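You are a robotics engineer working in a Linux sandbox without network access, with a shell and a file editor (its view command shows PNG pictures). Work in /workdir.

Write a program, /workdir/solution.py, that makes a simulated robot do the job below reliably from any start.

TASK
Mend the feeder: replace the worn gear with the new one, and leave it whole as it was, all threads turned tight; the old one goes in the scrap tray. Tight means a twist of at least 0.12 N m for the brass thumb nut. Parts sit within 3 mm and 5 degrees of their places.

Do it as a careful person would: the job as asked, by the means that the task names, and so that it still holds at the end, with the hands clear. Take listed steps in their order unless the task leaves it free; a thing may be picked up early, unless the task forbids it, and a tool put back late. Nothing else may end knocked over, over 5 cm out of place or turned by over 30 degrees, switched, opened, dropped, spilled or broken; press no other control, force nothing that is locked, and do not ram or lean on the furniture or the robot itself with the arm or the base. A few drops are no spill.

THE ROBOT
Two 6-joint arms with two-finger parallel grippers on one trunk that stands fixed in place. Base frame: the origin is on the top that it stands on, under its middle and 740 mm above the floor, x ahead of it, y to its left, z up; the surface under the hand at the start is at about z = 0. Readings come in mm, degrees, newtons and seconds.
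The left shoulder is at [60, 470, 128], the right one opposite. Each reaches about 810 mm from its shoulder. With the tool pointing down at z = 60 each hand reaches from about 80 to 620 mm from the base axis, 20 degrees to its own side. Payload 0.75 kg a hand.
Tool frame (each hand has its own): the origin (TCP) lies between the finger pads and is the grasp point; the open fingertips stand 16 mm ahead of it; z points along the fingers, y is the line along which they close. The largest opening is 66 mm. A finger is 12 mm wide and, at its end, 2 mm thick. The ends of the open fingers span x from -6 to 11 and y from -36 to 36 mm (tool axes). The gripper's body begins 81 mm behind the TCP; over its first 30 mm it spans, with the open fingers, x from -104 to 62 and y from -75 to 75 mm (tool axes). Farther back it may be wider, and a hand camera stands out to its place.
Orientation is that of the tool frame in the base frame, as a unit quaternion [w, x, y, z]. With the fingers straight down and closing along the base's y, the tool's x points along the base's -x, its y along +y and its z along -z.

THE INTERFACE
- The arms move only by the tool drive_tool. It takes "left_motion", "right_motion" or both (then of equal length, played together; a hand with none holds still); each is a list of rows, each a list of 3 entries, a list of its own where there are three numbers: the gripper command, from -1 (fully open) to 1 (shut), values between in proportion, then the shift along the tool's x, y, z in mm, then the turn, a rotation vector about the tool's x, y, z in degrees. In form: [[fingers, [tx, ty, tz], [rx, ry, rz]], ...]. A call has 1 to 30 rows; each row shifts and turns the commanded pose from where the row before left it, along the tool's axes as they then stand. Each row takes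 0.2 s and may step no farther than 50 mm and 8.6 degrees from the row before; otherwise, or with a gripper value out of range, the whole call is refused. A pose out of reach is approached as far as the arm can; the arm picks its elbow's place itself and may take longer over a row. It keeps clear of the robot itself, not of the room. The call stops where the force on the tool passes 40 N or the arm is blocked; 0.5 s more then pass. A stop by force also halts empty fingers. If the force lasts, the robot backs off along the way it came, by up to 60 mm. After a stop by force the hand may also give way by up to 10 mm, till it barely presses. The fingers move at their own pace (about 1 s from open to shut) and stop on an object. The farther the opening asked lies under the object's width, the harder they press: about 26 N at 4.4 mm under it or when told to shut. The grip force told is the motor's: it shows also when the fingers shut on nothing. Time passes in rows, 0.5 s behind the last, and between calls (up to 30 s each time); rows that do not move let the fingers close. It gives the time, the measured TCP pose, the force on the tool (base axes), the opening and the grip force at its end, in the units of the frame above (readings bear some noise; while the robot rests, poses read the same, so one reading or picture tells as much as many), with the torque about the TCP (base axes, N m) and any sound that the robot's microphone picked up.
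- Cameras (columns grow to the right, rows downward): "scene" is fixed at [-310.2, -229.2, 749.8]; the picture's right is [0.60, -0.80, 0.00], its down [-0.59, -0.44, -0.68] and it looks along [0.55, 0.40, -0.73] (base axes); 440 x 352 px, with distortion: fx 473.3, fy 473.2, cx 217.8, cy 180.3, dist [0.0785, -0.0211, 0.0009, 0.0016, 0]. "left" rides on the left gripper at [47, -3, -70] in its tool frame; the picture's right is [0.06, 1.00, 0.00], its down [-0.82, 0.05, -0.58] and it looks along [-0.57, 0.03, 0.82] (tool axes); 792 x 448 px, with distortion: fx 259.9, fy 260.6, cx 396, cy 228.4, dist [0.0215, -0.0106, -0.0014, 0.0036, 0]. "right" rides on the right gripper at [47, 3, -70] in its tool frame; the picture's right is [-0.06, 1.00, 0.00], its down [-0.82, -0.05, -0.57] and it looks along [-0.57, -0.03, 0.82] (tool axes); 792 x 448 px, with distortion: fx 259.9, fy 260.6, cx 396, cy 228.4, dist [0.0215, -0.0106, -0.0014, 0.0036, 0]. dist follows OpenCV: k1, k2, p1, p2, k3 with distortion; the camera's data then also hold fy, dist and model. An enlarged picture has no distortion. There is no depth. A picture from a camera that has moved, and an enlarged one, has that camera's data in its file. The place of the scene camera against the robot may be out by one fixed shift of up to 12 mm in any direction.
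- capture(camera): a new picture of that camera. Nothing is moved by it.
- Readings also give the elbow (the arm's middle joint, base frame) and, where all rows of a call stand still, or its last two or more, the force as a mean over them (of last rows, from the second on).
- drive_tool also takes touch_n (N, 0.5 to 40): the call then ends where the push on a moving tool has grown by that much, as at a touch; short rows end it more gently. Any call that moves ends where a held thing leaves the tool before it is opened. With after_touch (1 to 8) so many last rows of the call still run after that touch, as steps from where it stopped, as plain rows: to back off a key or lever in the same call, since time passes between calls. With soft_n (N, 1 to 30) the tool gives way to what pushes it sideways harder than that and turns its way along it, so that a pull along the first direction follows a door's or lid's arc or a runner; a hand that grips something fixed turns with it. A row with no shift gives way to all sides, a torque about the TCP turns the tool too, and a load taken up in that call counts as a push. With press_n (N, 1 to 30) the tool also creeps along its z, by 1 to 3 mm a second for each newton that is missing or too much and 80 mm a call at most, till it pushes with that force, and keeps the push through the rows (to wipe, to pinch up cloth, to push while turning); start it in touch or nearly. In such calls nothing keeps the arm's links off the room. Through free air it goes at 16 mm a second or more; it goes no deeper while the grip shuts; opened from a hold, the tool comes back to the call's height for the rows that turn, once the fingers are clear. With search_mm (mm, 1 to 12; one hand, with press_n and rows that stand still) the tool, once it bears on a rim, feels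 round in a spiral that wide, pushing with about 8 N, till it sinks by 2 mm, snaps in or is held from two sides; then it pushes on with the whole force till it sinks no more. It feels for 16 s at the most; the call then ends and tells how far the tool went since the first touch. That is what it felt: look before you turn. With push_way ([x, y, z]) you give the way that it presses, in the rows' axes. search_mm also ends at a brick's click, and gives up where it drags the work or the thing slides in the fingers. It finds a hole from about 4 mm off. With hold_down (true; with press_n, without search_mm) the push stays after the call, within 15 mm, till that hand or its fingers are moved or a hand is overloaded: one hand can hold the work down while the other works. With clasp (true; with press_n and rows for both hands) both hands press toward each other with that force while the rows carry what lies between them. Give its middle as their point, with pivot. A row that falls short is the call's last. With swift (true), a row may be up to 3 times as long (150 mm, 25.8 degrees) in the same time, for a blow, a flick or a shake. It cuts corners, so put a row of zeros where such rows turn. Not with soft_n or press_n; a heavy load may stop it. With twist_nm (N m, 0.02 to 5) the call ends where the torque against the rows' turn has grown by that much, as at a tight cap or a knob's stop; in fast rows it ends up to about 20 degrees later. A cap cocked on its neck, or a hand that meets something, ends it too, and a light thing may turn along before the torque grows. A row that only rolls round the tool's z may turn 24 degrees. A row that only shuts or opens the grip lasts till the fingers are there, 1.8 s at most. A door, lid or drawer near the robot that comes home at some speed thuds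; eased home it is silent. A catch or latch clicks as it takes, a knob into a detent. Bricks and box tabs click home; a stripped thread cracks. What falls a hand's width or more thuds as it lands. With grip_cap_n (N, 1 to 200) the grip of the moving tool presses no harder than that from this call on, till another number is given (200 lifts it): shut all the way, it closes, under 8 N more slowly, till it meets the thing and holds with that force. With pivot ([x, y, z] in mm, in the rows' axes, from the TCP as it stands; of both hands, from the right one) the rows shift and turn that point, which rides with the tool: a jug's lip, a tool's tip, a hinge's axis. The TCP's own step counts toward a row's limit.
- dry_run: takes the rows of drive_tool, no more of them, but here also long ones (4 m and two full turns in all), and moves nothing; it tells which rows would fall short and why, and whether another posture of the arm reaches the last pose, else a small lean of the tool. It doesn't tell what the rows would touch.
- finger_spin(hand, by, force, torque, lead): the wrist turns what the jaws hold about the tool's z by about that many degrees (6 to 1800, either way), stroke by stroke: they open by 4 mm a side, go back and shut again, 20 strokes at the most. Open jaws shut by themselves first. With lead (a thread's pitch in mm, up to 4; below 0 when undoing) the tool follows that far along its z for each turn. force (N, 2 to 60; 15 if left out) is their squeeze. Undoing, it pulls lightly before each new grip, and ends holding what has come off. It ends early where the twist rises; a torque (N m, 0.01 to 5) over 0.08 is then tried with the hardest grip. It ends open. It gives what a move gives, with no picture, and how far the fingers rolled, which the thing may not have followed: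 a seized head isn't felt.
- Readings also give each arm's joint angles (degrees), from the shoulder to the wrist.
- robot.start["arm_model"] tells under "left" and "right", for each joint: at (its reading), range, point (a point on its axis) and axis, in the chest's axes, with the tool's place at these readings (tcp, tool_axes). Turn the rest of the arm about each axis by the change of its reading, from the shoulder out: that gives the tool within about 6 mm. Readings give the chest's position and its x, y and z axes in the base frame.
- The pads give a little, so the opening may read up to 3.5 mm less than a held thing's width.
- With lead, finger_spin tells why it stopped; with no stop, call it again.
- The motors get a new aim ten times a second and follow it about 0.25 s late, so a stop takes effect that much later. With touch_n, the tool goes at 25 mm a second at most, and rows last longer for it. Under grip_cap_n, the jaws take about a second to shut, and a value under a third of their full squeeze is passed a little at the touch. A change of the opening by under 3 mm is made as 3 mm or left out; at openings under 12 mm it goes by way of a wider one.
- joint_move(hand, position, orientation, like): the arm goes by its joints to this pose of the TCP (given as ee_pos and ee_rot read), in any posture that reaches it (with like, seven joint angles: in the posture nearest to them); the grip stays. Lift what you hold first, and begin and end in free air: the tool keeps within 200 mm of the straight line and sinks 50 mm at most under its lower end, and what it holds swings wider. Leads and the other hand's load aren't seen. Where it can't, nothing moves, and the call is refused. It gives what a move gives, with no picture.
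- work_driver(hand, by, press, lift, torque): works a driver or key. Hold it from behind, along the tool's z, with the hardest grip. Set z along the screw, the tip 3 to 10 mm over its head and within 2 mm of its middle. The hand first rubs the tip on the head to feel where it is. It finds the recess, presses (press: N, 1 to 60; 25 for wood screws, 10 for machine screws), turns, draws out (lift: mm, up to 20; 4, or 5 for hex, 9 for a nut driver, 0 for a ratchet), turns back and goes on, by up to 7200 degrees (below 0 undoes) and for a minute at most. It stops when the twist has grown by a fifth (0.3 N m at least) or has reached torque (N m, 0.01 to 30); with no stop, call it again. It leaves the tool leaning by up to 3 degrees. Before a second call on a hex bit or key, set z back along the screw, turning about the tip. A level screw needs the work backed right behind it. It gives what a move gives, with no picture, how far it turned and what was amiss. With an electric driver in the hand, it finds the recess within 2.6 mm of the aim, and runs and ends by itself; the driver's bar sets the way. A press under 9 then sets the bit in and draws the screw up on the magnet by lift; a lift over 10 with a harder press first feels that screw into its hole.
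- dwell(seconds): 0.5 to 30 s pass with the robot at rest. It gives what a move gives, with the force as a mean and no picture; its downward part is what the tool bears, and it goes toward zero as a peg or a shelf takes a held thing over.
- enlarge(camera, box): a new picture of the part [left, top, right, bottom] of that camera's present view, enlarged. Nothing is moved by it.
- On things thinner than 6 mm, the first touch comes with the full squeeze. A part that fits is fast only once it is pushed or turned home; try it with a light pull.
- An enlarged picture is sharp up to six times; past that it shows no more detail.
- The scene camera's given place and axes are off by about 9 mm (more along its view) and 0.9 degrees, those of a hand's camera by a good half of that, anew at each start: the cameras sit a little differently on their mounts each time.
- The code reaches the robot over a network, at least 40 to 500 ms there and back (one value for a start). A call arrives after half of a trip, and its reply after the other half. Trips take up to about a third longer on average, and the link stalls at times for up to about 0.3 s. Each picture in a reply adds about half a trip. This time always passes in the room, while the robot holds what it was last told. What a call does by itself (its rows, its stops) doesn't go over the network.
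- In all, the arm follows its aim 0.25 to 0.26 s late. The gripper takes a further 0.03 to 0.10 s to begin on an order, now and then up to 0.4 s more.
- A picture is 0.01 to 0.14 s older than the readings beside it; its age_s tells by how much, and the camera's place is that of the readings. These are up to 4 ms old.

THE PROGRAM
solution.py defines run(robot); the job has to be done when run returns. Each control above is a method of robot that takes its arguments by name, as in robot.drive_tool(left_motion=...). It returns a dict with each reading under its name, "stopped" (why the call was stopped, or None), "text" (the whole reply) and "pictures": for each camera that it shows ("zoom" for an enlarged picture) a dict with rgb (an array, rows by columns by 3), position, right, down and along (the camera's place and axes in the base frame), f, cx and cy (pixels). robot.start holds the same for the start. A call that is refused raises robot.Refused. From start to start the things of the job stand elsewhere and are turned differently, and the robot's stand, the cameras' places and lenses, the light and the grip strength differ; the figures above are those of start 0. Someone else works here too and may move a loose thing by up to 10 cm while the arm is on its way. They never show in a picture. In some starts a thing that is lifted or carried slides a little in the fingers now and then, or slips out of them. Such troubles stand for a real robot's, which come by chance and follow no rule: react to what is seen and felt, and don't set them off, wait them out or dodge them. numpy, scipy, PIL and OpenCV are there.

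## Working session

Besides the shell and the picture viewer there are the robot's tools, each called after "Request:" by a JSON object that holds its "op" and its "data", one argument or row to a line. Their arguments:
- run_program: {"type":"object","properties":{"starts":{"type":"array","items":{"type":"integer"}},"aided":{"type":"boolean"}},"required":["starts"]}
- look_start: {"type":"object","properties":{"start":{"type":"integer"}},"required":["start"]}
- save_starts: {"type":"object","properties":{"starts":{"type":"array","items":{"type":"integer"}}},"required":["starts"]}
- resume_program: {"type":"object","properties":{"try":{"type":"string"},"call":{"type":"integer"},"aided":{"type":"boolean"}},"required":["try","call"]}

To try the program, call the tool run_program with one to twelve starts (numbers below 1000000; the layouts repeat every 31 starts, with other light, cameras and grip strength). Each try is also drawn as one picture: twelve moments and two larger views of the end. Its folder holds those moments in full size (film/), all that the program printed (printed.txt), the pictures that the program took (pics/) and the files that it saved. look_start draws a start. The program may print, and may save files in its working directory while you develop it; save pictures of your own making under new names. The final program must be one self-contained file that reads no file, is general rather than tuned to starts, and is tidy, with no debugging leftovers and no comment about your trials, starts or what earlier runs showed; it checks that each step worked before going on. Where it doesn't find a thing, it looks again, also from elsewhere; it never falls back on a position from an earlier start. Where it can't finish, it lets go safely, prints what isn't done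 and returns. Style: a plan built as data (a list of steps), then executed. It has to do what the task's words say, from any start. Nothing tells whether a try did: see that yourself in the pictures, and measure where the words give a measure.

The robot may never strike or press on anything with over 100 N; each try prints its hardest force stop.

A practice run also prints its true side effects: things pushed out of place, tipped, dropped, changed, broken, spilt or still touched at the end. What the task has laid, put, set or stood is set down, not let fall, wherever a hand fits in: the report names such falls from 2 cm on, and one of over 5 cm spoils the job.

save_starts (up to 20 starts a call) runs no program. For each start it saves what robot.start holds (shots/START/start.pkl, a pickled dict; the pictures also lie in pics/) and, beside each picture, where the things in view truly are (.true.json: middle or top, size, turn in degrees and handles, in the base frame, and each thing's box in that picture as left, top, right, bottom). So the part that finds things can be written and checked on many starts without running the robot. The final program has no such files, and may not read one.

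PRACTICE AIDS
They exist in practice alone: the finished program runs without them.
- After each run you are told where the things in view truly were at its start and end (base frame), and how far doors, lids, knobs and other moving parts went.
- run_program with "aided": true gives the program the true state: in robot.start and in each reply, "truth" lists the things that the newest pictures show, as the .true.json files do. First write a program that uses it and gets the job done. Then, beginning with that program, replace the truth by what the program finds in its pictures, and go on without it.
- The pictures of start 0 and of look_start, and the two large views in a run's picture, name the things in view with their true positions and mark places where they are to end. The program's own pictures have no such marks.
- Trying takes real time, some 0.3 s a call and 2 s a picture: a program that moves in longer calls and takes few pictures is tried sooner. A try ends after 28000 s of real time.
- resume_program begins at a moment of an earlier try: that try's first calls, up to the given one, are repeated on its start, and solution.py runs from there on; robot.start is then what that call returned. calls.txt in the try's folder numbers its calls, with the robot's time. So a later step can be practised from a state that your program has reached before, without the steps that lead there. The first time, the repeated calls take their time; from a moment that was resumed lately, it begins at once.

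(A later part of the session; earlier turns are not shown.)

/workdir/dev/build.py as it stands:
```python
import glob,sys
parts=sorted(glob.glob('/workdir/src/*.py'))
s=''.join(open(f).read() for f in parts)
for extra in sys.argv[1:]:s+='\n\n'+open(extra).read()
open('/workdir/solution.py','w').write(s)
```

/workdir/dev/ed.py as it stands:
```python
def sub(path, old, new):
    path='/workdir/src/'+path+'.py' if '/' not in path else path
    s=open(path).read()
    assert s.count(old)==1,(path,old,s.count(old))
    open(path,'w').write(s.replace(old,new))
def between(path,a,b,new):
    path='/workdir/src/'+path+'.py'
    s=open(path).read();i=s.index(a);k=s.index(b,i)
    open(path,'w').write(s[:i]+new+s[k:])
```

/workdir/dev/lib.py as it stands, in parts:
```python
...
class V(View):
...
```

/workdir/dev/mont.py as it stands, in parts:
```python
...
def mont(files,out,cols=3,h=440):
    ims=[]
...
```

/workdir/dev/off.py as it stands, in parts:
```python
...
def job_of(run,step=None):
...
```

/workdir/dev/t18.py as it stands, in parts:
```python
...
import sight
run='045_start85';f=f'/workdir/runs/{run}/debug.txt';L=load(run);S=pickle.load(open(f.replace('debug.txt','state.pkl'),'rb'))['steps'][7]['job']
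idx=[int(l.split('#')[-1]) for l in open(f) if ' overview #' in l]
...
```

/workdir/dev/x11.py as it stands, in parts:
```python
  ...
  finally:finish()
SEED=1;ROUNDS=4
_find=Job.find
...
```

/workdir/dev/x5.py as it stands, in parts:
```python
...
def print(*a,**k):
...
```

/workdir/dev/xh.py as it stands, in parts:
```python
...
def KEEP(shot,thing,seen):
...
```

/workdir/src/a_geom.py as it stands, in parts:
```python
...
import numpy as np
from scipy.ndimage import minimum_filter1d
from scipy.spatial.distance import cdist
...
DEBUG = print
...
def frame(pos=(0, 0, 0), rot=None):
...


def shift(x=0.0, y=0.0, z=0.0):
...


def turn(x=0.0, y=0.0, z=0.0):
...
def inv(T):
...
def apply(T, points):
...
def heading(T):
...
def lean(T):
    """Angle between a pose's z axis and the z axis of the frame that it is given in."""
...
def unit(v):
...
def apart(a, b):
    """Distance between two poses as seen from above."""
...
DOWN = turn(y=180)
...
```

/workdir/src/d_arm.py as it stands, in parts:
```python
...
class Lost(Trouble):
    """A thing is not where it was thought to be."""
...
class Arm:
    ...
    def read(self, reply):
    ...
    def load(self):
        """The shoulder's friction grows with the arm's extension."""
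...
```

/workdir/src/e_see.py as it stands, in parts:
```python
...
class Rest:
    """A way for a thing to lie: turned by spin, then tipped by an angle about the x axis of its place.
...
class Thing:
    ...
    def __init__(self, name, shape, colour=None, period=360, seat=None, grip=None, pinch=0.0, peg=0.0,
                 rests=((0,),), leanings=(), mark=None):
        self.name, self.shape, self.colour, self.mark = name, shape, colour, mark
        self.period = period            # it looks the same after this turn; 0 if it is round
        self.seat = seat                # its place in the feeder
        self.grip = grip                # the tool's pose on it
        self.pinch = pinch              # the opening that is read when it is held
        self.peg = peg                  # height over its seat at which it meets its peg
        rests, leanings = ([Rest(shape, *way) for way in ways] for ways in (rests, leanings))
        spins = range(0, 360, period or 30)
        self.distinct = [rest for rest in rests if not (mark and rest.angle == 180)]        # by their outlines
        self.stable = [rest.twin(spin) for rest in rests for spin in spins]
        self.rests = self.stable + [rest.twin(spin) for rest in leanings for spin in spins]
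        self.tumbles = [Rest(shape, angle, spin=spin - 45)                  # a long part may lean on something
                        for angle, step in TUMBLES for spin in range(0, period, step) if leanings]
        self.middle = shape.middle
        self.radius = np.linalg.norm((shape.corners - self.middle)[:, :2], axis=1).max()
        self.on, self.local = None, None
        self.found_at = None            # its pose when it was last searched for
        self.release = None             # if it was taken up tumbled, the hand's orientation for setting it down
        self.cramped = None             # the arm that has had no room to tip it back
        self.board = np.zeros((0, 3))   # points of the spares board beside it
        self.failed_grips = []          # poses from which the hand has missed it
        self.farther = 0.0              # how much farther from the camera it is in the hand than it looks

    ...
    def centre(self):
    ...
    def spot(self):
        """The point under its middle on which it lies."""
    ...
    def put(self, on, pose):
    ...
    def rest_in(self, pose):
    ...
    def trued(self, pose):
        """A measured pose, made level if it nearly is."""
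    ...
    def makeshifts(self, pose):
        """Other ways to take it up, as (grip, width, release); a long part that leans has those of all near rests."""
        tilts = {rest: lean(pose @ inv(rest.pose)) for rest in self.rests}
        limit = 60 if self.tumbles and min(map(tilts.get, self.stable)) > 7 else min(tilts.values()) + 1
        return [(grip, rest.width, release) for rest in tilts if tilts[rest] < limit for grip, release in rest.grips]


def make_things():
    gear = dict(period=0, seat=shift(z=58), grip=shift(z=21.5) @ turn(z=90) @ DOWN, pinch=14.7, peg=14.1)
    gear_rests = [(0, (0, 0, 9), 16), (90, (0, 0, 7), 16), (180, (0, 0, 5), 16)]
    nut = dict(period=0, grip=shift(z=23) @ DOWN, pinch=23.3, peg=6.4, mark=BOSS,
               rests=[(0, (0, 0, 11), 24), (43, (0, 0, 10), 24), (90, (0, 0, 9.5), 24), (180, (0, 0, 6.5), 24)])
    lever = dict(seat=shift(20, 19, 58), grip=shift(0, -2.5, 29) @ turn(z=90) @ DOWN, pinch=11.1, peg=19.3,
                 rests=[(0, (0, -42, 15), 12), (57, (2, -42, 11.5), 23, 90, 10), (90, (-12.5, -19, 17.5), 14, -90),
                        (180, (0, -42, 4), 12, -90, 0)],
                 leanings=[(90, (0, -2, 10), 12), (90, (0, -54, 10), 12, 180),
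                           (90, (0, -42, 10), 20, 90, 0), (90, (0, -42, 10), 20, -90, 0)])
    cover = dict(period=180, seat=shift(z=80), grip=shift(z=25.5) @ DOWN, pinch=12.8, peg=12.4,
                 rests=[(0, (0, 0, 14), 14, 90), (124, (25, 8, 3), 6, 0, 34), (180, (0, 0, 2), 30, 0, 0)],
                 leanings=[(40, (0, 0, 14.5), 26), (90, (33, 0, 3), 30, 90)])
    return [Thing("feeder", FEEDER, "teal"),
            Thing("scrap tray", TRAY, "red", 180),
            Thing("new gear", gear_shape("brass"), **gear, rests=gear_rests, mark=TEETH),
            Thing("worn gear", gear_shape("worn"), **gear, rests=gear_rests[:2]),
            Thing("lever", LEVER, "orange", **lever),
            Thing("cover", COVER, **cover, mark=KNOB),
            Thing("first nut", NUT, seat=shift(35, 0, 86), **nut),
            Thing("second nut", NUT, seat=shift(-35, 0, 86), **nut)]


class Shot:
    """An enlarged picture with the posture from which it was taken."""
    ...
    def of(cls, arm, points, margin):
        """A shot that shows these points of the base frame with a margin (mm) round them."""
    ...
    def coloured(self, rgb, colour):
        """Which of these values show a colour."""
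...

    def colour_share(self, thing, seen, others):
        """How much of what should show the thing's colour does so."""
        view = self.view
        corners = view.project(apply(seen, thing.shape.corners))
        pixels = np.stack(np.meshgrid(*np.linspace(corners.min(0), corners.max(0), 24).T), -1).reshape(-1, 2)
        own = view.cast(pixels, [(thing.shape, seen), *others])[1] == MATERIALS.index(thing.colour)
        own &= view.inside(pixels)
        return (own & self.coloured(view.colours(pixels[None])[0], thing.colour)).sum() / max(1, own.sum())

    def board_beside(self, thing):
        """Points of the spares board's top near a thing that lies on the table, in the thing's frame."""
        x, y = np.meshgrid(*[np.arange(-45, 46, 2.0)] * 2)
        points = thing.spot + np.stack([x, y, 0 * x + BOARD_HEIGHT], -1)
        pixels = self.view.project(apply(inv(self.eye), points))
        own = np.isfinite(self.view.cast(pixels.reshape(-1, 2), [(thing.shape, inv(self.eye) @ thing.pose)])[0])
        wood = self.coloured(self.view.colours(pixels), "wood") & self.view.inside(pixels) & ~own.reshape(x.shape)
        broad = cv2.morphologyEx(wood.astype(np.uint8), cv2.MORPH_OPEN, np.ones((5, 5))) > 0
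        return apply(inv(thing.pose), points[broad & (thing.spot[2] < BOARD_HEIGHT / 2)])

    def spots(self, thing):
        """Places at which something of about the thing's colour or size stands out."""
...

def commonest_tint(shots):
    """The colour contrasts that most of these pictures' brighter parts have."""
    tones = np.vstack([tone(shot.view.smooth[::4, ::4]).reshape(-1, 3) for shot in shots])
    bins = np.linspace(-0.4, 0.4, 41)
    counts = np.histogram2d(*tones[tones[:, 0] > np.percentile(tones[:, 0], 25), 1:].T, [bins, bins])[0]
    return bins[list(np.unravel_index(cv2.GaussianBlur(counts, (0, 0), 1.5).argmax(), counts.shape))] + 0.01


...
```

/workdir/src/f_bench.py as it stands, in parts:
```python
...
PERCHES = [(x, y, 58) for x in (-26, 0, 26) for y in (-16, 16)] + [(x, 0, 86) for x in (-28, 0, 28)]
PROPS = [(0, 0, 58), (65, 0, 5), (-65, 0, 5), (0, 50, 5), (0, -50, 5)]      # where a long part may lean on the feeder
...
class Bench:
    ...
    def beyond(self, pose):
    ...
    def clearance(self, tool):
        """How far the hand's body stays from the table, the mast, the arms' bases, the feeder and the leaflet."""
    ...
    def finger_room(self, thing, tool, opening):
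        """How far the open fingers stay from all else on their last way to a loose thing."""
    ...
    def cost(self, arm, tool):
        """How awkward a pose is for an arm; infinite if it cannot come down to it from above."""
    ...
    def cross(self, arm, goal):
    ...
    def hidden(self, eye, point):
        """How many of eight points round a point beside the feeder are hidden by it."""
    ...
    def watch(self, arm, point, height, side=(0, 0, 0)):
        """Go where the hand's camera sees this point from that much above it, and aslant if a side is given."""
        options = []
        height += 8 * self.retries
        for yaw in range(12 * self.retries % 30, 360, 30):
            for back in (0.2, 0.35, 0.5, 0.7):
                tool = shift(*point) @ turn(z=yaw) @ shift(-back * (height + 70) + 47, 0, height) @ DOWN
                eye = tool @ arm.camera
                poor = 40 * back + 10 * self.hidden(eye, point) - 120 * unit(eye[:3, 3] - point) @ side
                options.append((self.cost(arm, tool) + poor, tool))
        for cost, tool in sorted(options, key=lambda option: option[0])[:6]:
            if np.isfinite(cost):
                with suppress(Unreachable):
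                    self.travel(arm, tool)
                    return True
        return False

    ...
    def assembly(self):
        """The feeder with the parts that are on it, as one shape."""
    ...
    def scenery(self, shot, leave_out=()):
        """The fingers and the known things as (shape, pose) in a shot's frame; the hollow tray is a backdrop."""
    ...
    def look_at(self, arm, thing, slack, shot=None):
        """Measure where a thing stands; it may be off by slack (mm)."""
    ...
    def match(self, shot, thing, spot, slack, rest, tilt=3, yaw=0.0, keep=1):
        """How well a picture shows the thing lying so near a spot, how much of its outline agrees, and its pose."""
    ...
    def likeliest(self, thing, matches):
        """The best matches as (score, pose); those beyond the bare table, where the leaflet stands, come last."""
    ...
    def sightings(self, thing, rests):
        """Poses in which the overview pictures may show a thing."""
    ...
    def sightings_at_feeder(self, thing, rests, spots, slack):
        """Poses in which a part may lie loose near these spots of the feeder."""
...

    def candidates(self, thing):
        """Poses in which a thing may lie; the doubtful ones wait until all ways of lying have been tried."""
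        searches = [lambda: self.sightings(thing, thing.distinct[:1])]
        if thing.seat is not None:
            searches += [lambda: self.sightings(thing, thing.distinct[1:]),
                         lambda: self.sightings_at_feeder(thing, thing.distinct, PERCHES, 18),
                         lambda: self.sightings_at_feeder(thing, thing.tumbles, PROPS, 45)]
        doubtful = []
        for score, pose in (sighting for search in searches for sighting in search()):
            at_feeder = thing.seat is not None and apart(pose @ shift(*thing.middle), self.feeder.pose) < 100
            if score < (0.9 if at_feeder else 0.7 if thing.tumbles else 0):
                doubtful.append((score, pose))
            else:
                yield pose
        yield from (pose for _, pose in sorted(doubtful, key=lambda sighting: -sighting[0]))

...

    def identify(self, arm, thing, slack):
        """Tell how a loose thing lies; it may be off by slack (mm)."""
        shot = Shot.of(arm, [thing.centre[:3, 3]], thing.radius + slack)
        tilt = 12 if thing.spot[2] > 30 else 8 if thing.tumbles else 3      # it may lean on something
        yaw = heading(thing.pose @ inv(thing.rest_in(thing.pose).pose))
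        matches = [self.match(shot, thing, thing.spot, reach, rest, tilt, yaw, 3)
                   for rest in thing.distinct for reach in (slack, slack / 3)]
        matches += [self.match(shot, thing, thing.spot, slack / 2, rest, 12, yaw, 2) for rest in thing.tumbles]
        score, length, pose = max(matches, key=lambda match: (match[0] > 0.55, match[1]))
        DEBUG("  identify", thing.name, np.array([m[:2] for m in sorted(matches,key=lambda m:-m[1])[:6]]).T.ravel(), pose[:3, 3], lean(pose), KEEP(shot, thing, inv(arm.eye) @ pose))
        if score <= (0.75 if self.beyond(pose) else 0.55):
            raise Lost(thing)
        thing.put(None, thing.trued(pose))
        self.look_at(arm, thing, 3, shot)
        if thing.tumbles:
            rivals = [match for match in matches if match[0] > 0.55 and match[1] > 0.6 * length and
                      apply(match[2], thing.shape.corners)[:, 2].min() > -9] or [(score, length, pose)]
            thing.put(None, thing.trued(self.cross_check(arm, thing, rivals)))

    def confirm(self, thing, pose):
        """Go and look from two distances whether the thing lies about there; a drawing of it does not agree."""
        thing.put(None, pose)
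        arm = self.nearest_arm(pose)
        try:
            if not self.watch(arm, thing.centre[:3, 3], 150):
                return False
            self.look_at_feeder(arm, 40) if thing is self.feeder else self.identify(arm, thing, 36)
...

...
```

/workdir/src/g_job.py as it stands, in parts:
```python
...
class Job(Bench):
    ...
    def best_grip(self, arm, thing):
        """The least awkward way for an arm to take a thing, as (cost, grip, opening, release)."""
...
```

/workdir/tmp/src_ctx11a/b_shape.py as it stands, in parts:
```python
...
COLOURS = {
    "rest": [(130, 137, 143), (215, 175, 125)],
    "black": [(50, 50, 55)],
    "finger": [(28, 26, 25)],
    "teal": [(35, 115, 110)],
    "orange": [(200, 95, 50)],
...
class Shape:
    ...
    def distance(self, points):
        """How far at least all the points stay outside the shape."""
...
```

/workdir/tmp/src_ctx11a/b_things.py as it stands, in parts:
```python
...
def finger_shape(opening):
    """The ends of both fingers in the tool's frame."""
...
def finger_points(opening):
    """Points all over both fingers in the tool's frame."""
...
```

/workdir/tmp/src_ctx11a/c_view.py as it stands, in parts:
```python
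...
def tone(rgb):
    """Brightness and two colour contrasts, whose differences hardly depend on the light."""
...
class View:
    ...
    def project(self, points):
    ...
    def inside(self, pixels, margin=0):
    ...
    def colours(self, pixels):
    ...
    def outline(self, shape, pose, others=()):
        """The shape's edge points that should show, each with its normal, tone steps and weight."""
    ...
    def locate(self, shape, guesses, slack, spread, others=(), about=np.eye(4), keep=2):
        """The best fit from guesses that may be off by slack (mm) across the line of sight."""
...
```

```bash
cd /workdir/dev; cat lib.py | head -60; grep -n "table_tint" ../src/*.py | cut -c1-120; grep -E "cross" ../runs/050_start90/debug.txt | sed 's/.*\] [0-9]* \[/[/' | tr '\n' ' '
```

```text
import glob,pickle,sys,json,time
sys.path.insert(0,'/workdir/dev')
for f in sorted(glob.glob('/workdir/src/[a-z]_*.py')): exec(compile(open(f).read(),f,'exec'))
from mont import mont
np.set_printoptions(precision=2,suppress=True,linewidth=200)
def draw(v,things,scale=2,gamma=0.7,hide=(),crop=True):
    im=(255*(v.rgb/255.)**gamma).astype(np.uint8)[:,:,::-1]
    im=cv2.resize(im,None,fx=scale,fy=scale,interpolation=cv2.INTER_CUBIC);allp=[]
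    for i,(s,T) in enumerate(things):
        p,n,st,w,k=v.outline(s,T,[t for j,t in enumerate(things) if j!=i]+list(hide))
        if len(p)==0:continue
        px=v.project(apply(T,p));o,c=v.find_edges(px,n,st,2.5);allp.append(px)
        for q,oo,cc in zip(px,o,c):
            col=(0,255,0) if cc>.3 and abs(oo)<1.5 else (255,0,255)
            cv2.circle(im,tuple(np.round(((q+.5)*scale-.5)*4).astype(int)),4,col,-1,cv2.LINE_AA,2)
    if crop and allp:
        a=np.vstack(allp);lo=np.maximum(0,(a.min(0)-25)*scale).astype(int);hi=((a.max(0)+25)*scale).astype(int)
        im=im[lo[1]:hi[1],lo[0]:hi[0]]
    return im
def ortho(v,T,z,ext=(-60,60,-50,50),s=8):
    xs=np.arange(ext[0],ext[1],1/s);ys=np.arange(ext[3],ext[2],-1/s)
    X,Y=np.meshgrid(xs,ys);px=v.project(apply(T,np.stack([X,Y,X*0+z],-1))).astype(np.float32)
    im=cv2.remap(v.rgb,px[...,0],px[...,1],cv2.INTER_CUBIC)
    im=(255*(im/255.)**0.7).astype(np.uint8)[:,:,::-1].copy()
    for x in range(int(np.ceil(ext[0]/5))*5,ext[1],5):
        for y in range(int(np.ceil(ext[2]/5))*5,ext[3],5):
            cv2.circle(im,(int((x-ext[0])*s),int((ext[3]-y)*s)),1 if (x%10 or y%10) else 2,(255,0,255),-1)
        if x%10==0:cv2.putText(im,str(x),(int((x-ext[0])*s)-8,12),0,.4,(0,255,255),1)
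    for y in range(int(np.ceil(ext[2]/10))*10,ext[3],10):cv2.putText(im,str(y),(0,int((ext[3]-y)*s)+4),0,.4,(0,255,255),1)
    return im
class V(View):
    def __init__(s,e):
        s.rgb=cv2.imdecode(e['rgb'],1);s.coarse={};s.f=e['f'];s.centre=e['c'];s.size=np.array(s.rgb.shape[1::-1]);s.smooth=cv2.GaussianBlur(s.rgb.astype(np.float32),(0,0),0.9)
def load(run):return pickle.load(open(glob.glob(f'/workdir/runs/{run}*/log.pkl')[0],'rb'))
def sheet(ims,cols,h,out='/workdir/tmp/m.png'):
    fs=[]
    for i,im in enumerate(ims):cv2.imwrite(f'/workdir/tmp/d{i}.png',im);fs.append(f'/workdir/tmp/d{i}.png')
    mont(fs,out,cols,h)
../src/d_arm.py:51:        self.asked, self.held, self.table_tint = WIDEST, None, np.zeros(2)
../src/e_see.py:169:        tints, wanted = tone(rgb)[..., 1:] - self.arm.table_tint, tone(COLOURS[colour][0])[1:]
../src/e_see.py:236:        tinted = np.linalg.norm(tone(view.colours(pixels))[..., 1:] - shot.arm.table_tint, axis=-1) 
../src/f_bench.py:258:            arm.table_tint = commonest_tint([shot for shot in self.shots if shot.arm is arm])
['#9', '#10'] ['#17', '#18'] ['#25', '#26'] ['#33', '#34'] ['#41', '#42'] ['#49', '#50'] ['#63', '#64'] ['#71', '#72'] ['#85', '#86'] ['#93', '#94'] ['#101', '#102'] ['#109', '#110'] ['#117', '#118'] ['#125', '#126'] ['#141', '#142'] ['#149', '#150'] ['#169', '#170'] ['#177', '#178'] ['#185', '#186'] ['#203', '#204'] 
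```

```bash
cd /workdir; cp -r src tmp/src_ctx11b; PYTHONPATH=dev python3 - <<'E'
from ed import *
sub('a_geom','from scipy.ndimage import minimum_filter1d','from scipy.ndimage import label, minimum_filter1d')
sub('e_see','''    def colour_share(self, thing, seen, others):''','''    def shows(self, points, colour):
        """Which of these points of the base frame are seen against a colour."""
        pixels = self.view.project(apply(inv(self.eye), points))
        return self.coloured(self.view.colours(pixels), colour) & self.view.inside(pixels)

    def colour_share(self, thing, seen, others):''')
sub('e_see','''        wood = self.coloured(self.view.colours(pixels), "wood") & self.view.inside(pixels) & ~own.reshape(x.shape)
''','''        wood = self.shows(points, "wood") & ~own.reshape(x.shape)
''')
sub('e_see','''def commonest_tint(shots):''','''def carve(thing, shots):
    """Poses of a long part along the space near it that shows its colour in all these pictures."""
    grid = np.stack(np.meshgrid(*[np.arange(-66, 67, 3.0)] * 3), -1) + [*thing.centre[:2, 3], 66]
    filled = np.all([shot.shows(grid.reshape(-1, len(grid), 3), thing.colour) for shot in shots], 0)
    lumps = label(filled.reshape(grid.shape[:3]))[0]
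    points = grid[lumps == 1 + np.bincount(lumps.ravel(), minlength=2)[1:].argmax()]
    if len(points) < 100:
        return []
    axis = np.linalg.eigh(np.cov(points.T))[1][:, -1]
    along = frame(points.mean(0), Rotation.align_vectors([axis], [thing.long_axis])[0].as_matrix())
    return [along @ turn(z=end) @ turn(*(roll * thing.long_axis)) @ shift(*-thing.middle)
            for end in (0, 180) for roll in range(0, 360, 20)]


def commonest_tint(shots):''')
sub('e_see','''        self.middle = shape.middle
''','''        self.middle, self.long_axis = shape.middle, np.eye(3)[np.ptp(shape.corners, axis=0).argmax()]
''')
E
cd dev; cat > t24.py <<'E'
from off import *
import time,re
class FS(Shot):
    def __init__(s,e,arm):s.view=V(e);s.arm=arm;s._eye=e['pose']@e['cam'];s.fingers=finger_shape(round(e['w']))
    eye=property(lambda s:s._eye)
def cases(run):
    last=None
    for l in open(f'/workdir/runs/{run}/debug.txt'):
        if 'identify' in l:last=int(l.split('#')[-1])
        if ' cross ' in l:yield [last]+[int(x) for x in re.findall(r"#(\d+)",l)]
def refit(job,shot,thing,poses,slack,tilt,keep=2):
    others,about=job.scenery(shot,[thing]),shift(*thing.middle)
    seen,share,_=shot.view.locate(thing.shape,[inv(shot.eye)@p for p in poses],slack,[5,5,5,tilt,tilt,tilt],others,about,keep)
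    return (2*share-1)*shot.view.outline(thing.shape,seen,others)[3].sum(),shot.eye@seen
ims=[]
for run in sys.argv[1:]:
  job=job_of(run,7);L=load(run);th=job.things['lever']
  for c in list(cases(run))[:int(40)]:
    e=L[c[0]];arm=job.arms[e['h']=='right'];shots=[FS(L[i],arm) for i in c]
    job.feeder.local=shots[0].eye@e['things']['feeder'];th.put(None,shots[0].eye@e['T'])
    t=time.time();P=carve(th,shots);res=[]
    for k in range(len(shots)):
      for half in (P[:18],P[18:]) if P else ():
        pose=refit(job,shots[k],th,half,12,8,3)[1]
        for s in shots[k+1:]+shots[:k+1]:pose=refit(job,s,th,[pose],10,5)[1]
        res.append((sum(refit(job,s,th,[pose],15,3)[0] for s in shots),pose))
    res.sort(key=lambda r:-r[0])
    if res:
      b=res[0][1];print(run,c,[round(r[0]) for r in res],apply(b,th.middle),'lean %.0f'%lean(b),'axis z %.2f'%b[2,1],'| carve',apply(P[0],th.middle),'%.2f'%P[0][2,1],'| old',th.centre[:3,3],'%.0f'%lean(th.pose),'%.1fs'%(time.time()-t))
    else:print(run,c,'none')
E
python3 t24.py 053_start74 050_start90
```

```text
053_start74 [13, 15, 16] none
053_start74 [17, 19, 20] [-103, -116, -125, -128, -134, -139] [225.62 110.29   9.09] lean 90 axis z -0.82 | carve [228.72 104.15  11.14] 0.84 | old [226.97  91.08  14.45] 102 3.3s
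053_start74 [21, 23, 24] [-104, -124, -144, -150, -156, -188] [219.66  97.74  13.64] lean 69 axis z 0.92 | carve [228.55 102.32  14.98] 0.89 | old [227.67  91.26  14.59] 105 3.5s
053_start74 [25, 27, 28] [-22, -145, -156, -159, -163, -193] [215.21  82.44  16.3 ] lean 115 axis z -0.88 | carve [227.51  98.99  17.56] 0.88 | old [227.35  91.08  13.49] 102 4.1s
053_start74 [29, 31, 32] [-67, -69, -99, -115, -128, -146] [221.36 108.62   8.25] lean 115 axis z -0.91 | carve [228.87 105.95  14.51] 0.90 | old [229.12  95.92  29.15] 104 3.6s
053_start74 [43, 45, 46] none
053_start74 [47, 49, 50] none
053_start74 [51, 53, 54] none
053_start74 [55, 57, 58] none
053_start74 [59, 61, 62] none
053_start74 [63, 65, 66] none
053_start74 [77, 79, 80] none
053_start74 [81, 83, 84] none
053_start74 [85, 87, 88] [-87, -123, -129, -130, -138, -151] [222.63 101.51  68.91] lean 86 axis z 0.92 | carve [223.96  94.    65.45] -0.90 | old [228.89 101.87  35.32] 93 3.6s
053_start74 [89, 91, 92] none
050_start90 [7, 9, 10] [251, -55, -146, -173, -199, -265] [ 127.91 -128.19    9.28] lean 179 axis z 0.01 | carve [ 124.14 -123.51   13.22] -0.26 | old [ 127.94 -128.2     9.31] 179 3.3s
050_start90 [15, 17, 18] [-140, -227, -266, -280, -312, -329] [99.69 80.29 16.49] lean 118 axis z 0.37 | carve [90.33 76.32 17.61] -0.54 | old [101.82  70.56   9.14] 179 3.2s
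050_start90 [23, 25, 26] none
050_start90 [31, 33, 34] none
050_start90 [39, 41, 42] none
050_start90 [47, 49, 50] none
050_start90 [61, 63, 64] [-157, -174, -180, -188, -203, -215] [105.33  60.41   6.35] lean 78 axis z 0.41 | carve [103.68  60.61  14.31] -0.31 | old [107.09  61.5   15.8 ] 90 2.9s
050_start90 [69, 71, 72] none
050_start90 [83, 85, 86] [137, 120, 117, 53, -22, -67] [258.51 -55.41   0.66] lean 90 axis z 0.01 | carve [250.84 -52.49  10.64] 0.22 | old [258.31 -55.74  10.57] 91 4.2s
050_start90 [91, 93, 94] none
050_start90 [99, 101, 102] none
050_start90 [107, 109, 110] none
050_start90 [115, 117, 118] none
050_start90 [123, 125, 126] none
050_start90 [139, 141, 142] none
050_start90 [147, 149, 150] [214, -73, -123, -185, -187, -247] [189.51 161.21   9.83] lean 1 axis z -0.02 | carve [185.79 160.13  15.51] 0.36 | old [188.83 159.57   8.88] 12 3.0s
050_start90 [167, 169, 170] none
050_start90 [175, 177, 178] [481, 478, 436, 430, 281, 249] [ 204.27 -126.44    9.72] lean 91 axis z 0.01 | carve [ 205.98 -130.17   16.6 ] -0.00 | old [ 203.68 -128.15   10.52] 89 3.1s
050_start90 [183, 185, 186] none
050_start90 [201, 203, 204] none
```

```bash
cd /workdir/dev; cat > t25.py <<'E'
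exec(open('t24.py').read().split('ims=[]')[0])
ims=[]
for run,idx in (('053_start74',[13,15,16,17,19,20]),('050_start90',[23,25,26])):
  job=job_of(run,7);L=load(run)
  for i in idx:
    e=L[i];arm=job.arms[e['h']=='right'];s=FS(e,arm);m=s.coloured(s.view.smooth,'orange')
    t=tone(s.view.smooth)[...,1:]-arm.table_tint;w=tone(COLOURS['orange'][0])[1:]
    loose=(t@w>0.3*w@w)&(unit(t)@unit(w)>0.85)
    print(i,arm.table_tint,w,np.percentile(t[loose],[10,50,90],axis=0).round(2).tolist(),m.sum(),loose.sum())
    im=s.view.rgb[:,:,::-1].copy();im[m]=(255,0,255);ims.append(im)
mont(ims,'/workdir/tmp/m.png',3,300)
E
python3 t25.py
```

```text
13 [-0.07 -0.03] [0.67 0.53] [[0.46, 0.26], [0.79, 0.7], [0.83, 0.87]] 14752 16290
15 [-0.07 -0.03] [0.67 0.53] [[0.3, 0.27], [0.71, 0.47], [0.79, 0.78]] 21017 24906
16 [-0.07 -0.03] [0.67 0.53] [[0.22, 0.26], [0.63, 0.42], [0.82, 0.82]] 21457 39073
17 [-0.07 -0.03] [0.67 0.53] [[0.35, 0.22], [0.78, 0.67], [0.82, 0.81]] 11200 13068
19 [-0.07 -0.03] [0.67 0.53] [[0.22, 0.27], [0.64, 0.43], [0.82, 0.82]] 21658 39378
20 [-0.07 -0.03] [0.67 0.53] [[0.3, 0.28], [0.7, 0.48], [0.79, 0.78]] 21030 24878
23 [-0.01 -0.03] [0.67 0.53] [[0.22, 0.21], [0.56, 0.28], [0.73, 0.5]] 14688 19666
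25 [-0.01 -0.03] [0.67 0.53] [[0.61, 0.29], [0.78, 0.61], [0.83, 0.77]] 25344 27015
26 [-0.01 -0.03] [0.67 0.53] [[0.47, 0.23], [0.71, 0.5], [0.82, 0.7]] 21438 24771
```

View /workdir/tmp/m.png

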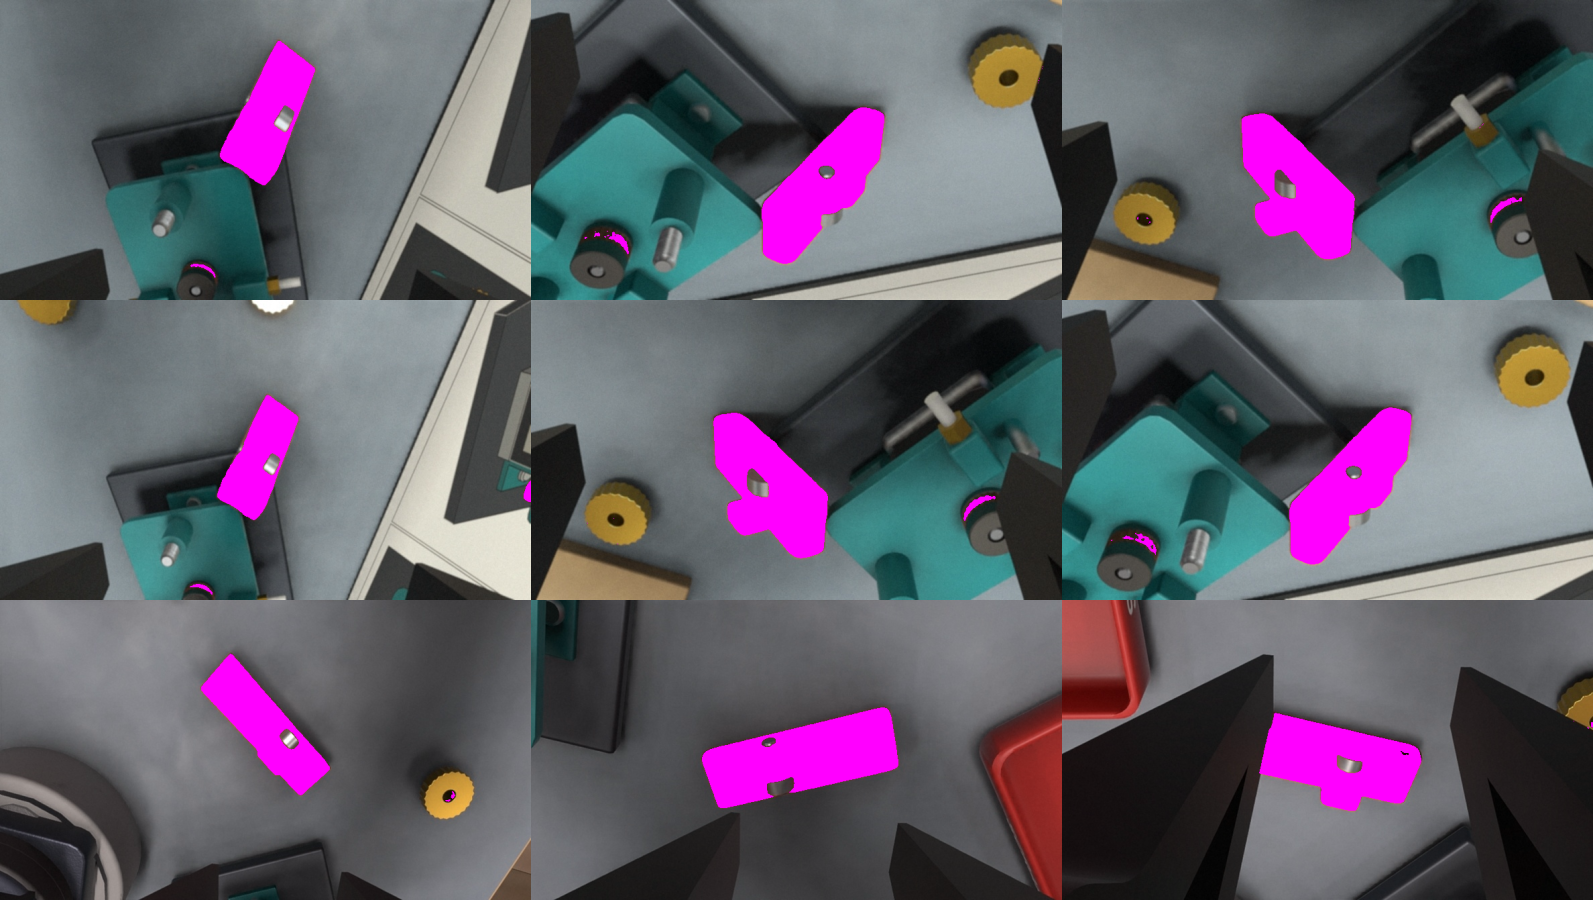

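```bash
cd /workdir/dev; python3 - <<'E'
s=open('t24.py').read()
s=s.replace("    job.feeder.local=shots[0]","    if len(c)==3:shots[1]._eye=shots[2].eye@L[c[2]]['T']@inv(L[c[1]]['T'])\n    job.feeder.local=shots[0]")
open('t24.py','w').write(s)
E
python3 t24.py 053_start74 050_start90
```

```text
053_start74 [13, 15, 16] [397, 389, 288, 224, 223, 171] [228.64 107.11  32.9 ] lean 91 axis z 0.87 | carve [227.43 101.46  33.35] -0.90 | old [227.    89.57  13.31] 78 3.5s
053_start74 [17, 19, 20] [410, 408, 302, 228, 225, 176] [230.16 104.99  34.04] lean 89 axis z 0.87 | carve [227.39 101.66  33.68] -0.90 | old [226.97  91.08  14.45] 102 4.6s
053_start74 [21, 23, 24] [394, 392, 270, 216, 209, 155] [230.19 105.22  32.47] lean 89 axis z 0.87 | carve [227.48 101.45  33.21] 0.90 | old [227.67  91.26  14.59] 105 4.5s
053_start74 [25, 27, 28] [400, 398, 289, 217, 206, 170] [230.02 105.34  32.34] lean 89 axis z 0.87 | carve [227.43 101.38  32.98] 0.90 | old [227.35  91.08  13.49] 102 4.6s
053_start74 [29, 31, 32] [441, 440, 324, 254, 230, 225] [228.08 106.83  32.51] lean 91 axis z 0.87 | carve [226.95 101.21  32.96] -0.90 | old [229.12  95.92  29.15] 104 4.2s
053_start74 [43, 45, 46] [385, 381, 284, 220, 219, 173] [228.1  106.7   33.05] lean 91 axis z 0.87 | carve [227.29 101.33  33.44] -0.90 | old [227.08  91.34  13.92] 103 4.4s
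053_start74 [47, 49, 50] [390, 389, 282, 215, 207, 172] [228.34 106.71  33.07] lean 91 axis z 0.87 | carve [227.19 101.48  33.32] -0.90 | old [226.29  91.02  14.23] 100 4.1s
053_start74 [51, 53, 54] [432, 427, 426, 257, 255, 237] [229.56 105.25  32.05] lean 89 axis z 0.87 | carve [226.65 101.01  33.03] -0.89 | old [223.06  89.18  27.  ] 103 4.5s
053_start74 [55, 57, 58] [394, 390, 282, 216, 177, 173] [229.56 105.46  32.15] lean 89 axis z 0.87 | carve [226.92 101.46  33.12] -0.90 | old [225.09  90.26  21.44] 78 4.5s
053_start74 [59, 61, 62] [380, 377, 276, 219, 218, 163] [228.25 106.94  32.94] lean 91 axis z 0.87 | carve [227.28 101.38  32.96] 0.90 | old [225.36  88.48  19.08] 99 4.5s
053_start74 [63, 65, 66] [402, 402, 248, 208, 202, 171] [228.15 107.03  33.49] lean 91 axis z 0.87 | carve [227.32 101.45  33.64] 0.90 | old [224.55  90.25   8.57] 93 4.2s
053_start74 [77, 79, 80] [387, 379, 284, 222, 216, 177] [230.37 105.37  32.31] lean 89 axis z 0.87 | carve [227.12 101.63  33.78] -0.90 | old [225.04  90.38  23.46] 79 4.5s
053_start74 [81, 83, 84] [385, 382, 290, 224, 223, 174] [230.2  105.25  33.05] lean 89 axis z 0.87 | carve [227.29 101.63  33.41] 0.90 | old [226.86  91.43  14.54] 101 3.4s
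053_start74 [85, 87, 88] [375, 368, 275, 215, 185, 179] [228.14 106.91  32.  ] lean 91 axis z 0.87 | carve [227.19 100.65  33.1 ] -0.90 | old [228.89 101.87  35.32] 93 3.1s
053_start74 [89, 91, 92] [438, 340, 332, 286, 285, -2] [228.34 106.28  33.3 ] lean 91 axis z 0.87 | carve [226.68 101.04  33.38] 0.90 | old [223.18  89.36  29.09] 101 4.4s
050_start90 [7, 9, 10] [570, 559, 551, 281, 279, 36] [ 127.91 -128.19    9.3 ] lean 179 axis z 0.01 | carve [ 127.37 -123.26   11.75] -0.00 | old [ 127.94 -128.2     9.31] 179 3.4s
050_start90 [15, 17, 18] [582, 580, 578, 282, 15, -39] [101.78  70.62   9.37] lean 179 axis z -0.00 | carve [101.81  76.1   14.51] 0.03 | old [101.82  70.56   9.14] 179 3.2s
050_start90 [23, 25, 26] [448, 448, 444, 316, 298, 262] [105.55  90.07  11.08] lean 92 axis z -0.00 | carve [107.52  87.15  12.16] 0.05 | old [103.85  88.26   6.86] 99 2.7s
050_start90 [31, 33, 34] [459, 457, 454, 322, 321, 290] [113.51  87.03  10.33] lean 89 axis z -0.00 | carve [116.77  85.76  12.07] 0.05 | old [113.52  87.01  10.4 ] 89 3.2s
050_start90 [39, 41, 42] [498, 497, 494, 360, 333, 221] [99.15 74.11 10.12] lean 89 axis z -0.01 | carve [101.43  73.79  13.21] 0.04 | old [99.15 74.11 10.15] 89 3.5s
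050_start90 [47, 49, 50] [418, 415, 415, 318, 288, 282] [111.94  88.49  10.87] lean 90 axis z 0.01 | carve [117.82  88.34  12.63] 0.04 | old [114.64  89.99  10.32] 89 3.2s
050_start90 [61, 63, 64] [444, 438, 438, 288, 218, 76] [107.91  61.18   9.91] lean 90 axis z -0.01 | carve [106.12  61.22  11.39] -0.02 | old [107.09  61.5   15.8 ] 90 4.2s
050_start90 [69, 71, 72] [476, 473, 325, 209, 204, -5] [133.36 133.28  10.21] lean 1 axis z -0.00 | carve [129.22 128.8   13.78] 0.00 | old [131.47 130.43   6.78] 8 3.2s
050_start90 [83, 85, 86] [576, 565, 559, 364, 300, 128] [260.15 -54.72   9.93] lean 88 axis z -0.00 | carve [257.35 -56.82  10.61] 0.00 | old [258.31 -55.74  10.57] 91 4.8s
050_start90 [91, 93, 94] [511, 508, 507, 385, 301, 269] [106.84  79.78  11.35] lean 92 axis z -0.01 | carve [107.01  78.04  12.08] 0.01 | old [105.    78.96  10.59] 89 3.1s
050_start90 [99, 101, 102] [524, 522, 521, 405, 404, 382] [98.09 74.88 10.63] lean 89 axis z 0.00 | carve [101.01  74.23  13.06] 0.02 | old [98.11 74.87 10.61] 89 3.2s
050_start90 [107, 109, 110] [522, 522, 520, 402, 380, 380] [101.66  78.84  11.24] lean 91 axis z 0.01 | carve [102.37  77.44  13.32] 0.02 | old [100.67  77.68  10.39] 89 3.3s
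050_start90 [115, 117, 118] [511, 511, 508, 400, 392, 310] [110.43  86.87  10.78] lean 90 axis z 0.01 | carve [114.23  87.34  12.  ] 0.01 | old [112.99  87.94  11.1 ] 89 3.3s
050_start90 [123, 125, 126] [538, 536, 536, 233, 232, -42] [104.22  87.22  10.42] lean 2 axis z -0.01 | carve [108.53  82.29  15.46] -0.00 | old [106.83  87.5    9.94] 1 2.9s
050_start90 [139, 141, 142] [526, 524, 377, 377, 325, 163] [139.66 -48.11  69.19] lean 62 axis z -0.38 | carve [136.91 -49.18  72.18] -0.48 | old [139.65 -48.09  69.31] 63 4.3s
050_start90 [147, 149, 150] [532, 531, 370, 233, 229, 34] [191.97 162.79   9.73] lean 1 axis z 0.00 | carve [187.82 157.32  13.68] -0.01 | old [188.83 159.57   8.88] 12 2.8s
050_start90 [167, 169, 170] [471, 469, 468, 377, 324, 246] [ -34.39 -140.46   12.45] lean 91 axis z 0.00 | carve [ -33.69 -138.85   13.14] 0.01 | old [ -34.84 -139.48   11.9 ] 89 2.9s
050_start90 [175, 177, 178] [546, 544, 431, 301, 296, 156] [ 203.84 -128.2    10.74] lean 89 axis z 0.00 | carve [ 203.4  -128.27   10.4 ] 0.01 | old [ 203.68 -128.15   10.52] 89 2.8s
050_start90 [183, 185, 186] [532, 530, 523, 203, 202, -104] [113.86  96.53   9.63] lean 1 axis z -0.01 | carve [115.22  91.14  15.41] -0.01 | old [112.89  94.92   8.87] 13 2.3s
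050_start90 [201, 203, 204] [565, 564, 556, 241, 215, -25] [135.04 -18.77  79.1 ] lean 24 axis z 0.06 | carve [137.96 -19.75  79.63] -0.02 | old [135.62 -17.47  78.54] 23 4.0s
```

```bash
cd /workdir; PYTHONPATH=dev python3 - <<'E'
from ed import *
sub('e_see','''        self.tumbles = [Rest(shape, angle, spin=spin - 45)                  # a long part may lean on something
                        for angle, step in TUMBLES for spin in range(0, period, step) if leanings]
''','''        self.long = bool(leanings)      # it may lean on something; if it has no colour, all such poses are tried
        self.tumbles = [Rest(shape, angle, spin=spin - 45)
                        for angle, step in TUMBLES for spin in range(0, period, step) if self.long and not colour]
''')
sub('e_see','limit = 60 if self.tumbles and','limit = 60 if self.long and')
sub('e_see','''                 leanings=[(90, (0, -2, 10), 12), (90, (0, -54, 10), 12, 180),
                           (90, (0, -42, 10), 20, 90, 0), (90, (0, -42, 10), 20, -90, 0)])''',
'''                 leanings=[(90, (0, -2, 10), 12), (90, (0, -54, 10), 12, 180),
                           (90, (0, -2, 10), 20, 0, 0), (90, (0, -54, 10), 20, 180, 0),
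                           (90, (0, -42, 10), 20, 90, 0), (90, (0, -42, 10), 20, -90, 0)])''')
sub('e_see','''    """Poses of a long part along the space near it that shows its colour in all these pictures."""''',
'''    """For either end first, poses of a long part along the space that shows its colour in all these pictures."""''')
sub('e_see','''    return [along @ turn(z=end) @ turn(*(roll * thing.long_axis)) @ shift(*-thing.middle)
            for end in (0, 180) for roll in range(0, 360, 20)]''','''    return [[along @ turn(z=end) @ turn(*(roll * thing.long_axis)) @ shift(*-thing.middle)
             for roll in range(0, 360, 20)] for end in (0, 180)]''')
sub('f_bench','''                eye = tool @ arm.camera
                poor = 40 * back + 10 * self.hidden(eye, point) - 120 * unit(eye[:3, 3] - point) @ side
                options.append((self.cost(arm, tool) + poor, tool))
''','''                eye = tool @ arm.camera
                poor = 40 * back + 10 * self.hidden(eye, point) - 120 * unit(eye[:3, 3] - point) @ side
                if not any(side) or self.clearance(tool) > 8:
                    options.append((self.cost(arm, tool) + poor, tool))
''')
between('f_bench','    def candidates(self, thing):','    def confirm(self, thing, pose):','''    def odd_sightings(self, thing):
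        """Poses near which a long part may lean on something."""
        if not thing.colour:
            return self.sightings_at_feeder(thing, thing.tumbles, PROPS, 45)
        poses = [shift(x, y) @ thing.distinct[0].pose for shot in self.shots for x, y, _ in shot.spots(thing)]
        return self.likeliest(thing, [(0.6, 0, pose) for pose in poses if not self.beyond(pose)])

    def candidates(self, thing):
        """Poses in which a thing may lie; the doubtful ones wait until all ways of lying have been tried."""
        searches = [lambda: self.sightings(thing, thing.distinct[:1])]
        if thing.seat is not None:
            searches += [lambda: self.sightings(thing, thing.distinct[1:]),
                         lambda: self.sightings_at_feeder(thing, thing.distinct, PERCHES, 18),
                         lambda: self.odd_sightings(thing)]
        doubtful = []
        for score, pose in (sighting for search in searches for sighting in search()):
            at_feeder = thing.seat is not None and apart(pose @ shift(*thing.middle), self.feeder.pose) < 100
            if score < (0.9 if at_feeder else 0.7 if thing.long else 0):
                doubtful.append((score, pose))
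            else:
                yield pose
        yield from (pose for _, pose in sorted(doubtful, key=lambda sighting: -sighting[0]))

    def refit(self, shot, thing, poses, tilt, keep=2):
        """The best fit to a picture from about these poses, with the length of outline that it bears out."""
        others, guesses = self.scenery(shot, [thing]), [inv(shot.eye) @ pose for pose in poses]
        seen, share, _ = shot.view.locate(thing.shape, guesses, 15, [5, 5, 5, tilt, tilt, tilt], others,
                                          shift(*thing.middle), keep)
        return shot.eye @ seen, (2 * share - 1) * shot.view.outline(thing.shape, seen, others)[3].sum()

    def cross_check(self, arm, thing, shot, rivals):
        """A long part may have one outline in several poses. Gives the one that also fits from both sides."""
        across = unit(np.cross(thing.pose[:3, :3] @ thing.long_axis, [0, 0, 1]))
        shots = [shot] + [Shot.of(arm, [thing.centre[:3, 3]], thing.radius + 35)
                          for side in (across, -across) if self.watch(arm, thing.centre[:3, 3], 130, side)]
        for poses in carve(thing, shots) if thing.colour and len(shots) > 1 else ():
            for first, shot in enumerate(shots):
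                pose, _ = self.refit(shot, thing, poses, 8, 3)
                for other in np.roll(shots, -first - 1):
                    pose, _ = self.refit(other, thing, [pose], 5)
                rivals.append(pose)
        totals = [sum(self.refit(shot, thing, [pose], 3)[1] for shot in shots) for pose in rivals]
        DEBUG("  cross", np.array(sorted([(round(t), round(lean(r))) for t, r in zip(totals, rivals)])[::-1][:8]).ravel(), len(rivals), [KEEP(shot, thing, inv(shot.eye) @ rivals[np.argmax(totals)]) for shot in shots[1:] if rivals])
        if max(totals, default=0) < 60 * len(shots):
            raise Lost(thing)
        return rivals[np.argmax(totals)]

    def identify(self, arm, thing, slack):
        """Tell how a loose thing lies; it may be off by slack (mm)."""
        shot = Shot.of(arm, [thing.centre[:3, 3]], thing.radius + slack)
        tilt = 12 if thing.spot[2] > 30 else 8 if thing.long else 3         # it may lean on something
        yaw = heading(thing.pose @ inv(thing.rest_in(thing.pose).pose))
        matches = [self.match(shot, thing, thing.spot, reach, rest, tilt, yaw, 3)
                   for rest in thing.distinct for reach in (slack, slack / 3)]
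        matches += [self.match(shot, thing, thing.spot, slack / 2, rest, 12, yaw, 2) for rest in thing.tumbles]
        score, most, pose = max(matches, key=lambda match: (match[0] > 0.55, match[1]))
        DEBUG("  identify", thing.name, np.array([m[:2] for m in sorted(matches,key=lambda m:-m[1])[:6]]).T.ravel(), pose[:3, 3], lean(pose), KEEP(shot, thing, inv(arm.eye) @ pose))
        if score > (0.75 if self.beyond(pose) else 0.55):
            thing.put(None, thing.trued(pose))
        elif self.beyond(thing.pose) or not thing.colour:
            raise Lost(thing)
        if thing.long:
            rivals = [pose for score, length, pose in matches if score > 0.55 and length > 0.6 * most and
                      apply(pose, thing.shape.corners)[:, 2].min() > -9]
            thing.put(None, thing.trued(self.cross_check(arm, thing, shot, rivals)))
        else:
            self.look_at(arm, thing, 3, shot)

''')
E
grep -n "tumbles" src/*.py | cut -c1-140
cd dev; cat > t26.py <<'E'
exec(open('t24.py').read().split('ims=[]')[0])
job=job_of('053_start74',7);L=load('053_start74');th=job.things['lever'];c=[17,19,20]
e=L[c[0]];arm=job.arms[e['h']=='right'];shots=[FS(L[i],arm) for i in c];shots[1]._eye=shots[2].eye@L[c[2]]['T']@inv(L[c[1]]['T'])
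job.feeder.local=shots[0].eye@e['things']['feeder'];th.put(None,shots[0].eye@e['T'])
it=iter(shots[1:]);Shot.of=classmethod(lambda *a:next(it));job.watch=lambda *a:True;KEEP=lambda *a:''
import lib;lib.KEEP=KEEP
th.put(None,job.cross_check(arm,th,shots[0],[]))
print(th.centre[:3,3],th.spot,job.assembly().distance(apply(inv(job.feeder.pose)@th.pose,th.shape.points)))
for arm in job.arms:
    t=time.time();c,g,o,r=job.best_grip(arm,th)
    if g is not None:print(arm.side,c,o,lean(th.pose@g@DOWN),r is not None and lean(r@inv(g)),job.finger_room(th,th.pose@g,o),time.time()-t)
for g,w,r in th.makeshifts(th.pose):
  if lean(th.pose@g@DOWN)<45:print('   ',w,round(lean(th.pose@g@DOWN)),round(lean(r@inv(g))),round(job.finger_room(th,th.pose@g,w+11),1),round(job.cost(job.arms[0],th.pose@g),1),'self',round(th.shape.distance(apply(g,finger_points(w+11))),1))
E
python3 t26.py
```

```text
src/e_see.py:57:        self.tumbles = [Rest(shape, angle, spin=spin - 45)
src/f_bench.py:318:            return self.sightings_at_feeder(thing, thing.tumbles, PROPS, 45)
src/f_bench.py:369:        matches += [self.match(shot, thing, thing.spot, slack / 2, rest, 12, yaw, 2) for rest in thing.tumbles]
  cross [410  89 408  91 302  91 228  91 225  89 176  91] 6 ['', '']
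[230.16 104.99  34.04] [230.16 104.99  -0.63] -0.6007621930099347
left 137.38884803355216 31 3.964698650211981 33.999999999999986 7.161038029881077 0.18361139297485352
right 216.59975649083057 31 13.252266352710947 29.99999999999994 3.695213038202631 0.22074484825134277
    12 42 12 -4.7 3.8 self 4.1
    12 32 24 -5.2 3.2 self 5.1
    12 29 36 -2.8 2.9 self 5.5
    12 34 50 -2.9 72.1 self 5.5
    12 43 62 -3.4 inf self 5.5
    12 44 48 -3.3 inf self 5.5
    12 34 36 -2.8 6.2 self 5.5
    12 29 26 -3.9 6.1 self 5.5
    12 32 16 -4.7 5.7 self 5.4
    12 41 6 -4.4 5.2 self 4.6
    20 4 34 7.2 2.2 self 5.5
    20 13 30 -0.2 1.8 self 5.5
    20 29 28 -5.4 1.6 self 5.5
    20 29 28 -2.0 7.4 self 5.5
    20 13 30 3.7 7.2 self 5.5
    20 3 34 7.7 6.8 self 5.5
    20 15 40 7.8 6.2 self 5.5
```

```bash
cd /workdir; sed -i 's/SEED=1;ROUNDS=4/SEED=1;ROUNDS=5/' dev/x11.py; python3 dev/build.py dev/xh.py dev/x11.py
```

```text
(no output)
```

Request:
{"op": "resume_program", "data": {
  "try": "044_start74",
  "call": 237,
  "aided": true
}}

```text
start 74: the program ran to its end; ended at 632 s after 111 calls; force stops 5, the hardest at 50 N; side effects: feeder base is still touched; picture: runs/054_start74/film.png
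truly, at the start (base frame, mm): filament feeder middle [209.0, 31.0, 46.0], turned -63.0 degrees; new gear middle [138.0, 230.0, 16.0], turned 102.0 degrees; idler lever middle [208.0, 14.0, 68.0], turned -63.0 degrees; feeder cover middle [209.0, 31.0, 89.0], turned -63.0 degrees; brass thumb nut middle [193.0, 62.0, 93.0], turned -63.0 degrees; brass thumb nut middle [225.0, 0.0, 93.0], turned -63.0 degrees; worn gear middle [209.0, 31.0, 65.0], turned -63.0 degrees; scrap tray top [167.0, -121.0, 4.0], turned -71.0 degrees; feeder leaflet middle [396.0, 133.0, 133.0], turned -89.0 degrees; spares board middle [154.0, 252.0, 8.0], turned -126.0 degrees; scrap tray middle [167.0, -121.0, 11.0], turned -71.0 degrees
truly, at the end (base frame, mm): filament feeder middle [208.0, 32.0, 46.0], turned -63.0 degrees; new gear middle [138.0, 230.0, 16.0], turned 102.0 degrees; idler lever middle [193.0, 53.0, 68.0], turned -41.0 degrees; feeder cover middle [216.0, 374.0, 9.0], turned -60.0 degrees; brass thumb nut middle [111.0, 135.0, 7.0], turned 60.0 degrees; brass thumb nut middle [207.0, 167.0, 7.0], turned 91.0 degrees; worn gear middle [208.0, 32.0, 65.0], turned -63.0 degrees; scrap tray top [167.0, -121.0, 4.0], turned -71.0 degrees; feeder leaflet middle [396.0, 133.0, 133.0], turned -89.0 degrees; scrap tray middle [167.0, -121.0, 11.0], turned -71.0 degrees; spares board middle [154.0, 252.0, 8.0], turned -126.0 degrees
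resume /workdir/runs/044_start74/state.pkl 7 0.0
Trouble: the lever was dropped.
Trouble: the left arm met something on its way.
Trouble: the fingers do not get round the lever.
Trouble: the left arm met something on its way.
Trouble: the fingers do not get round the lever.
Trouble: the left arm met something on its way.
round 0 FAILED cpu 37 s 171
```

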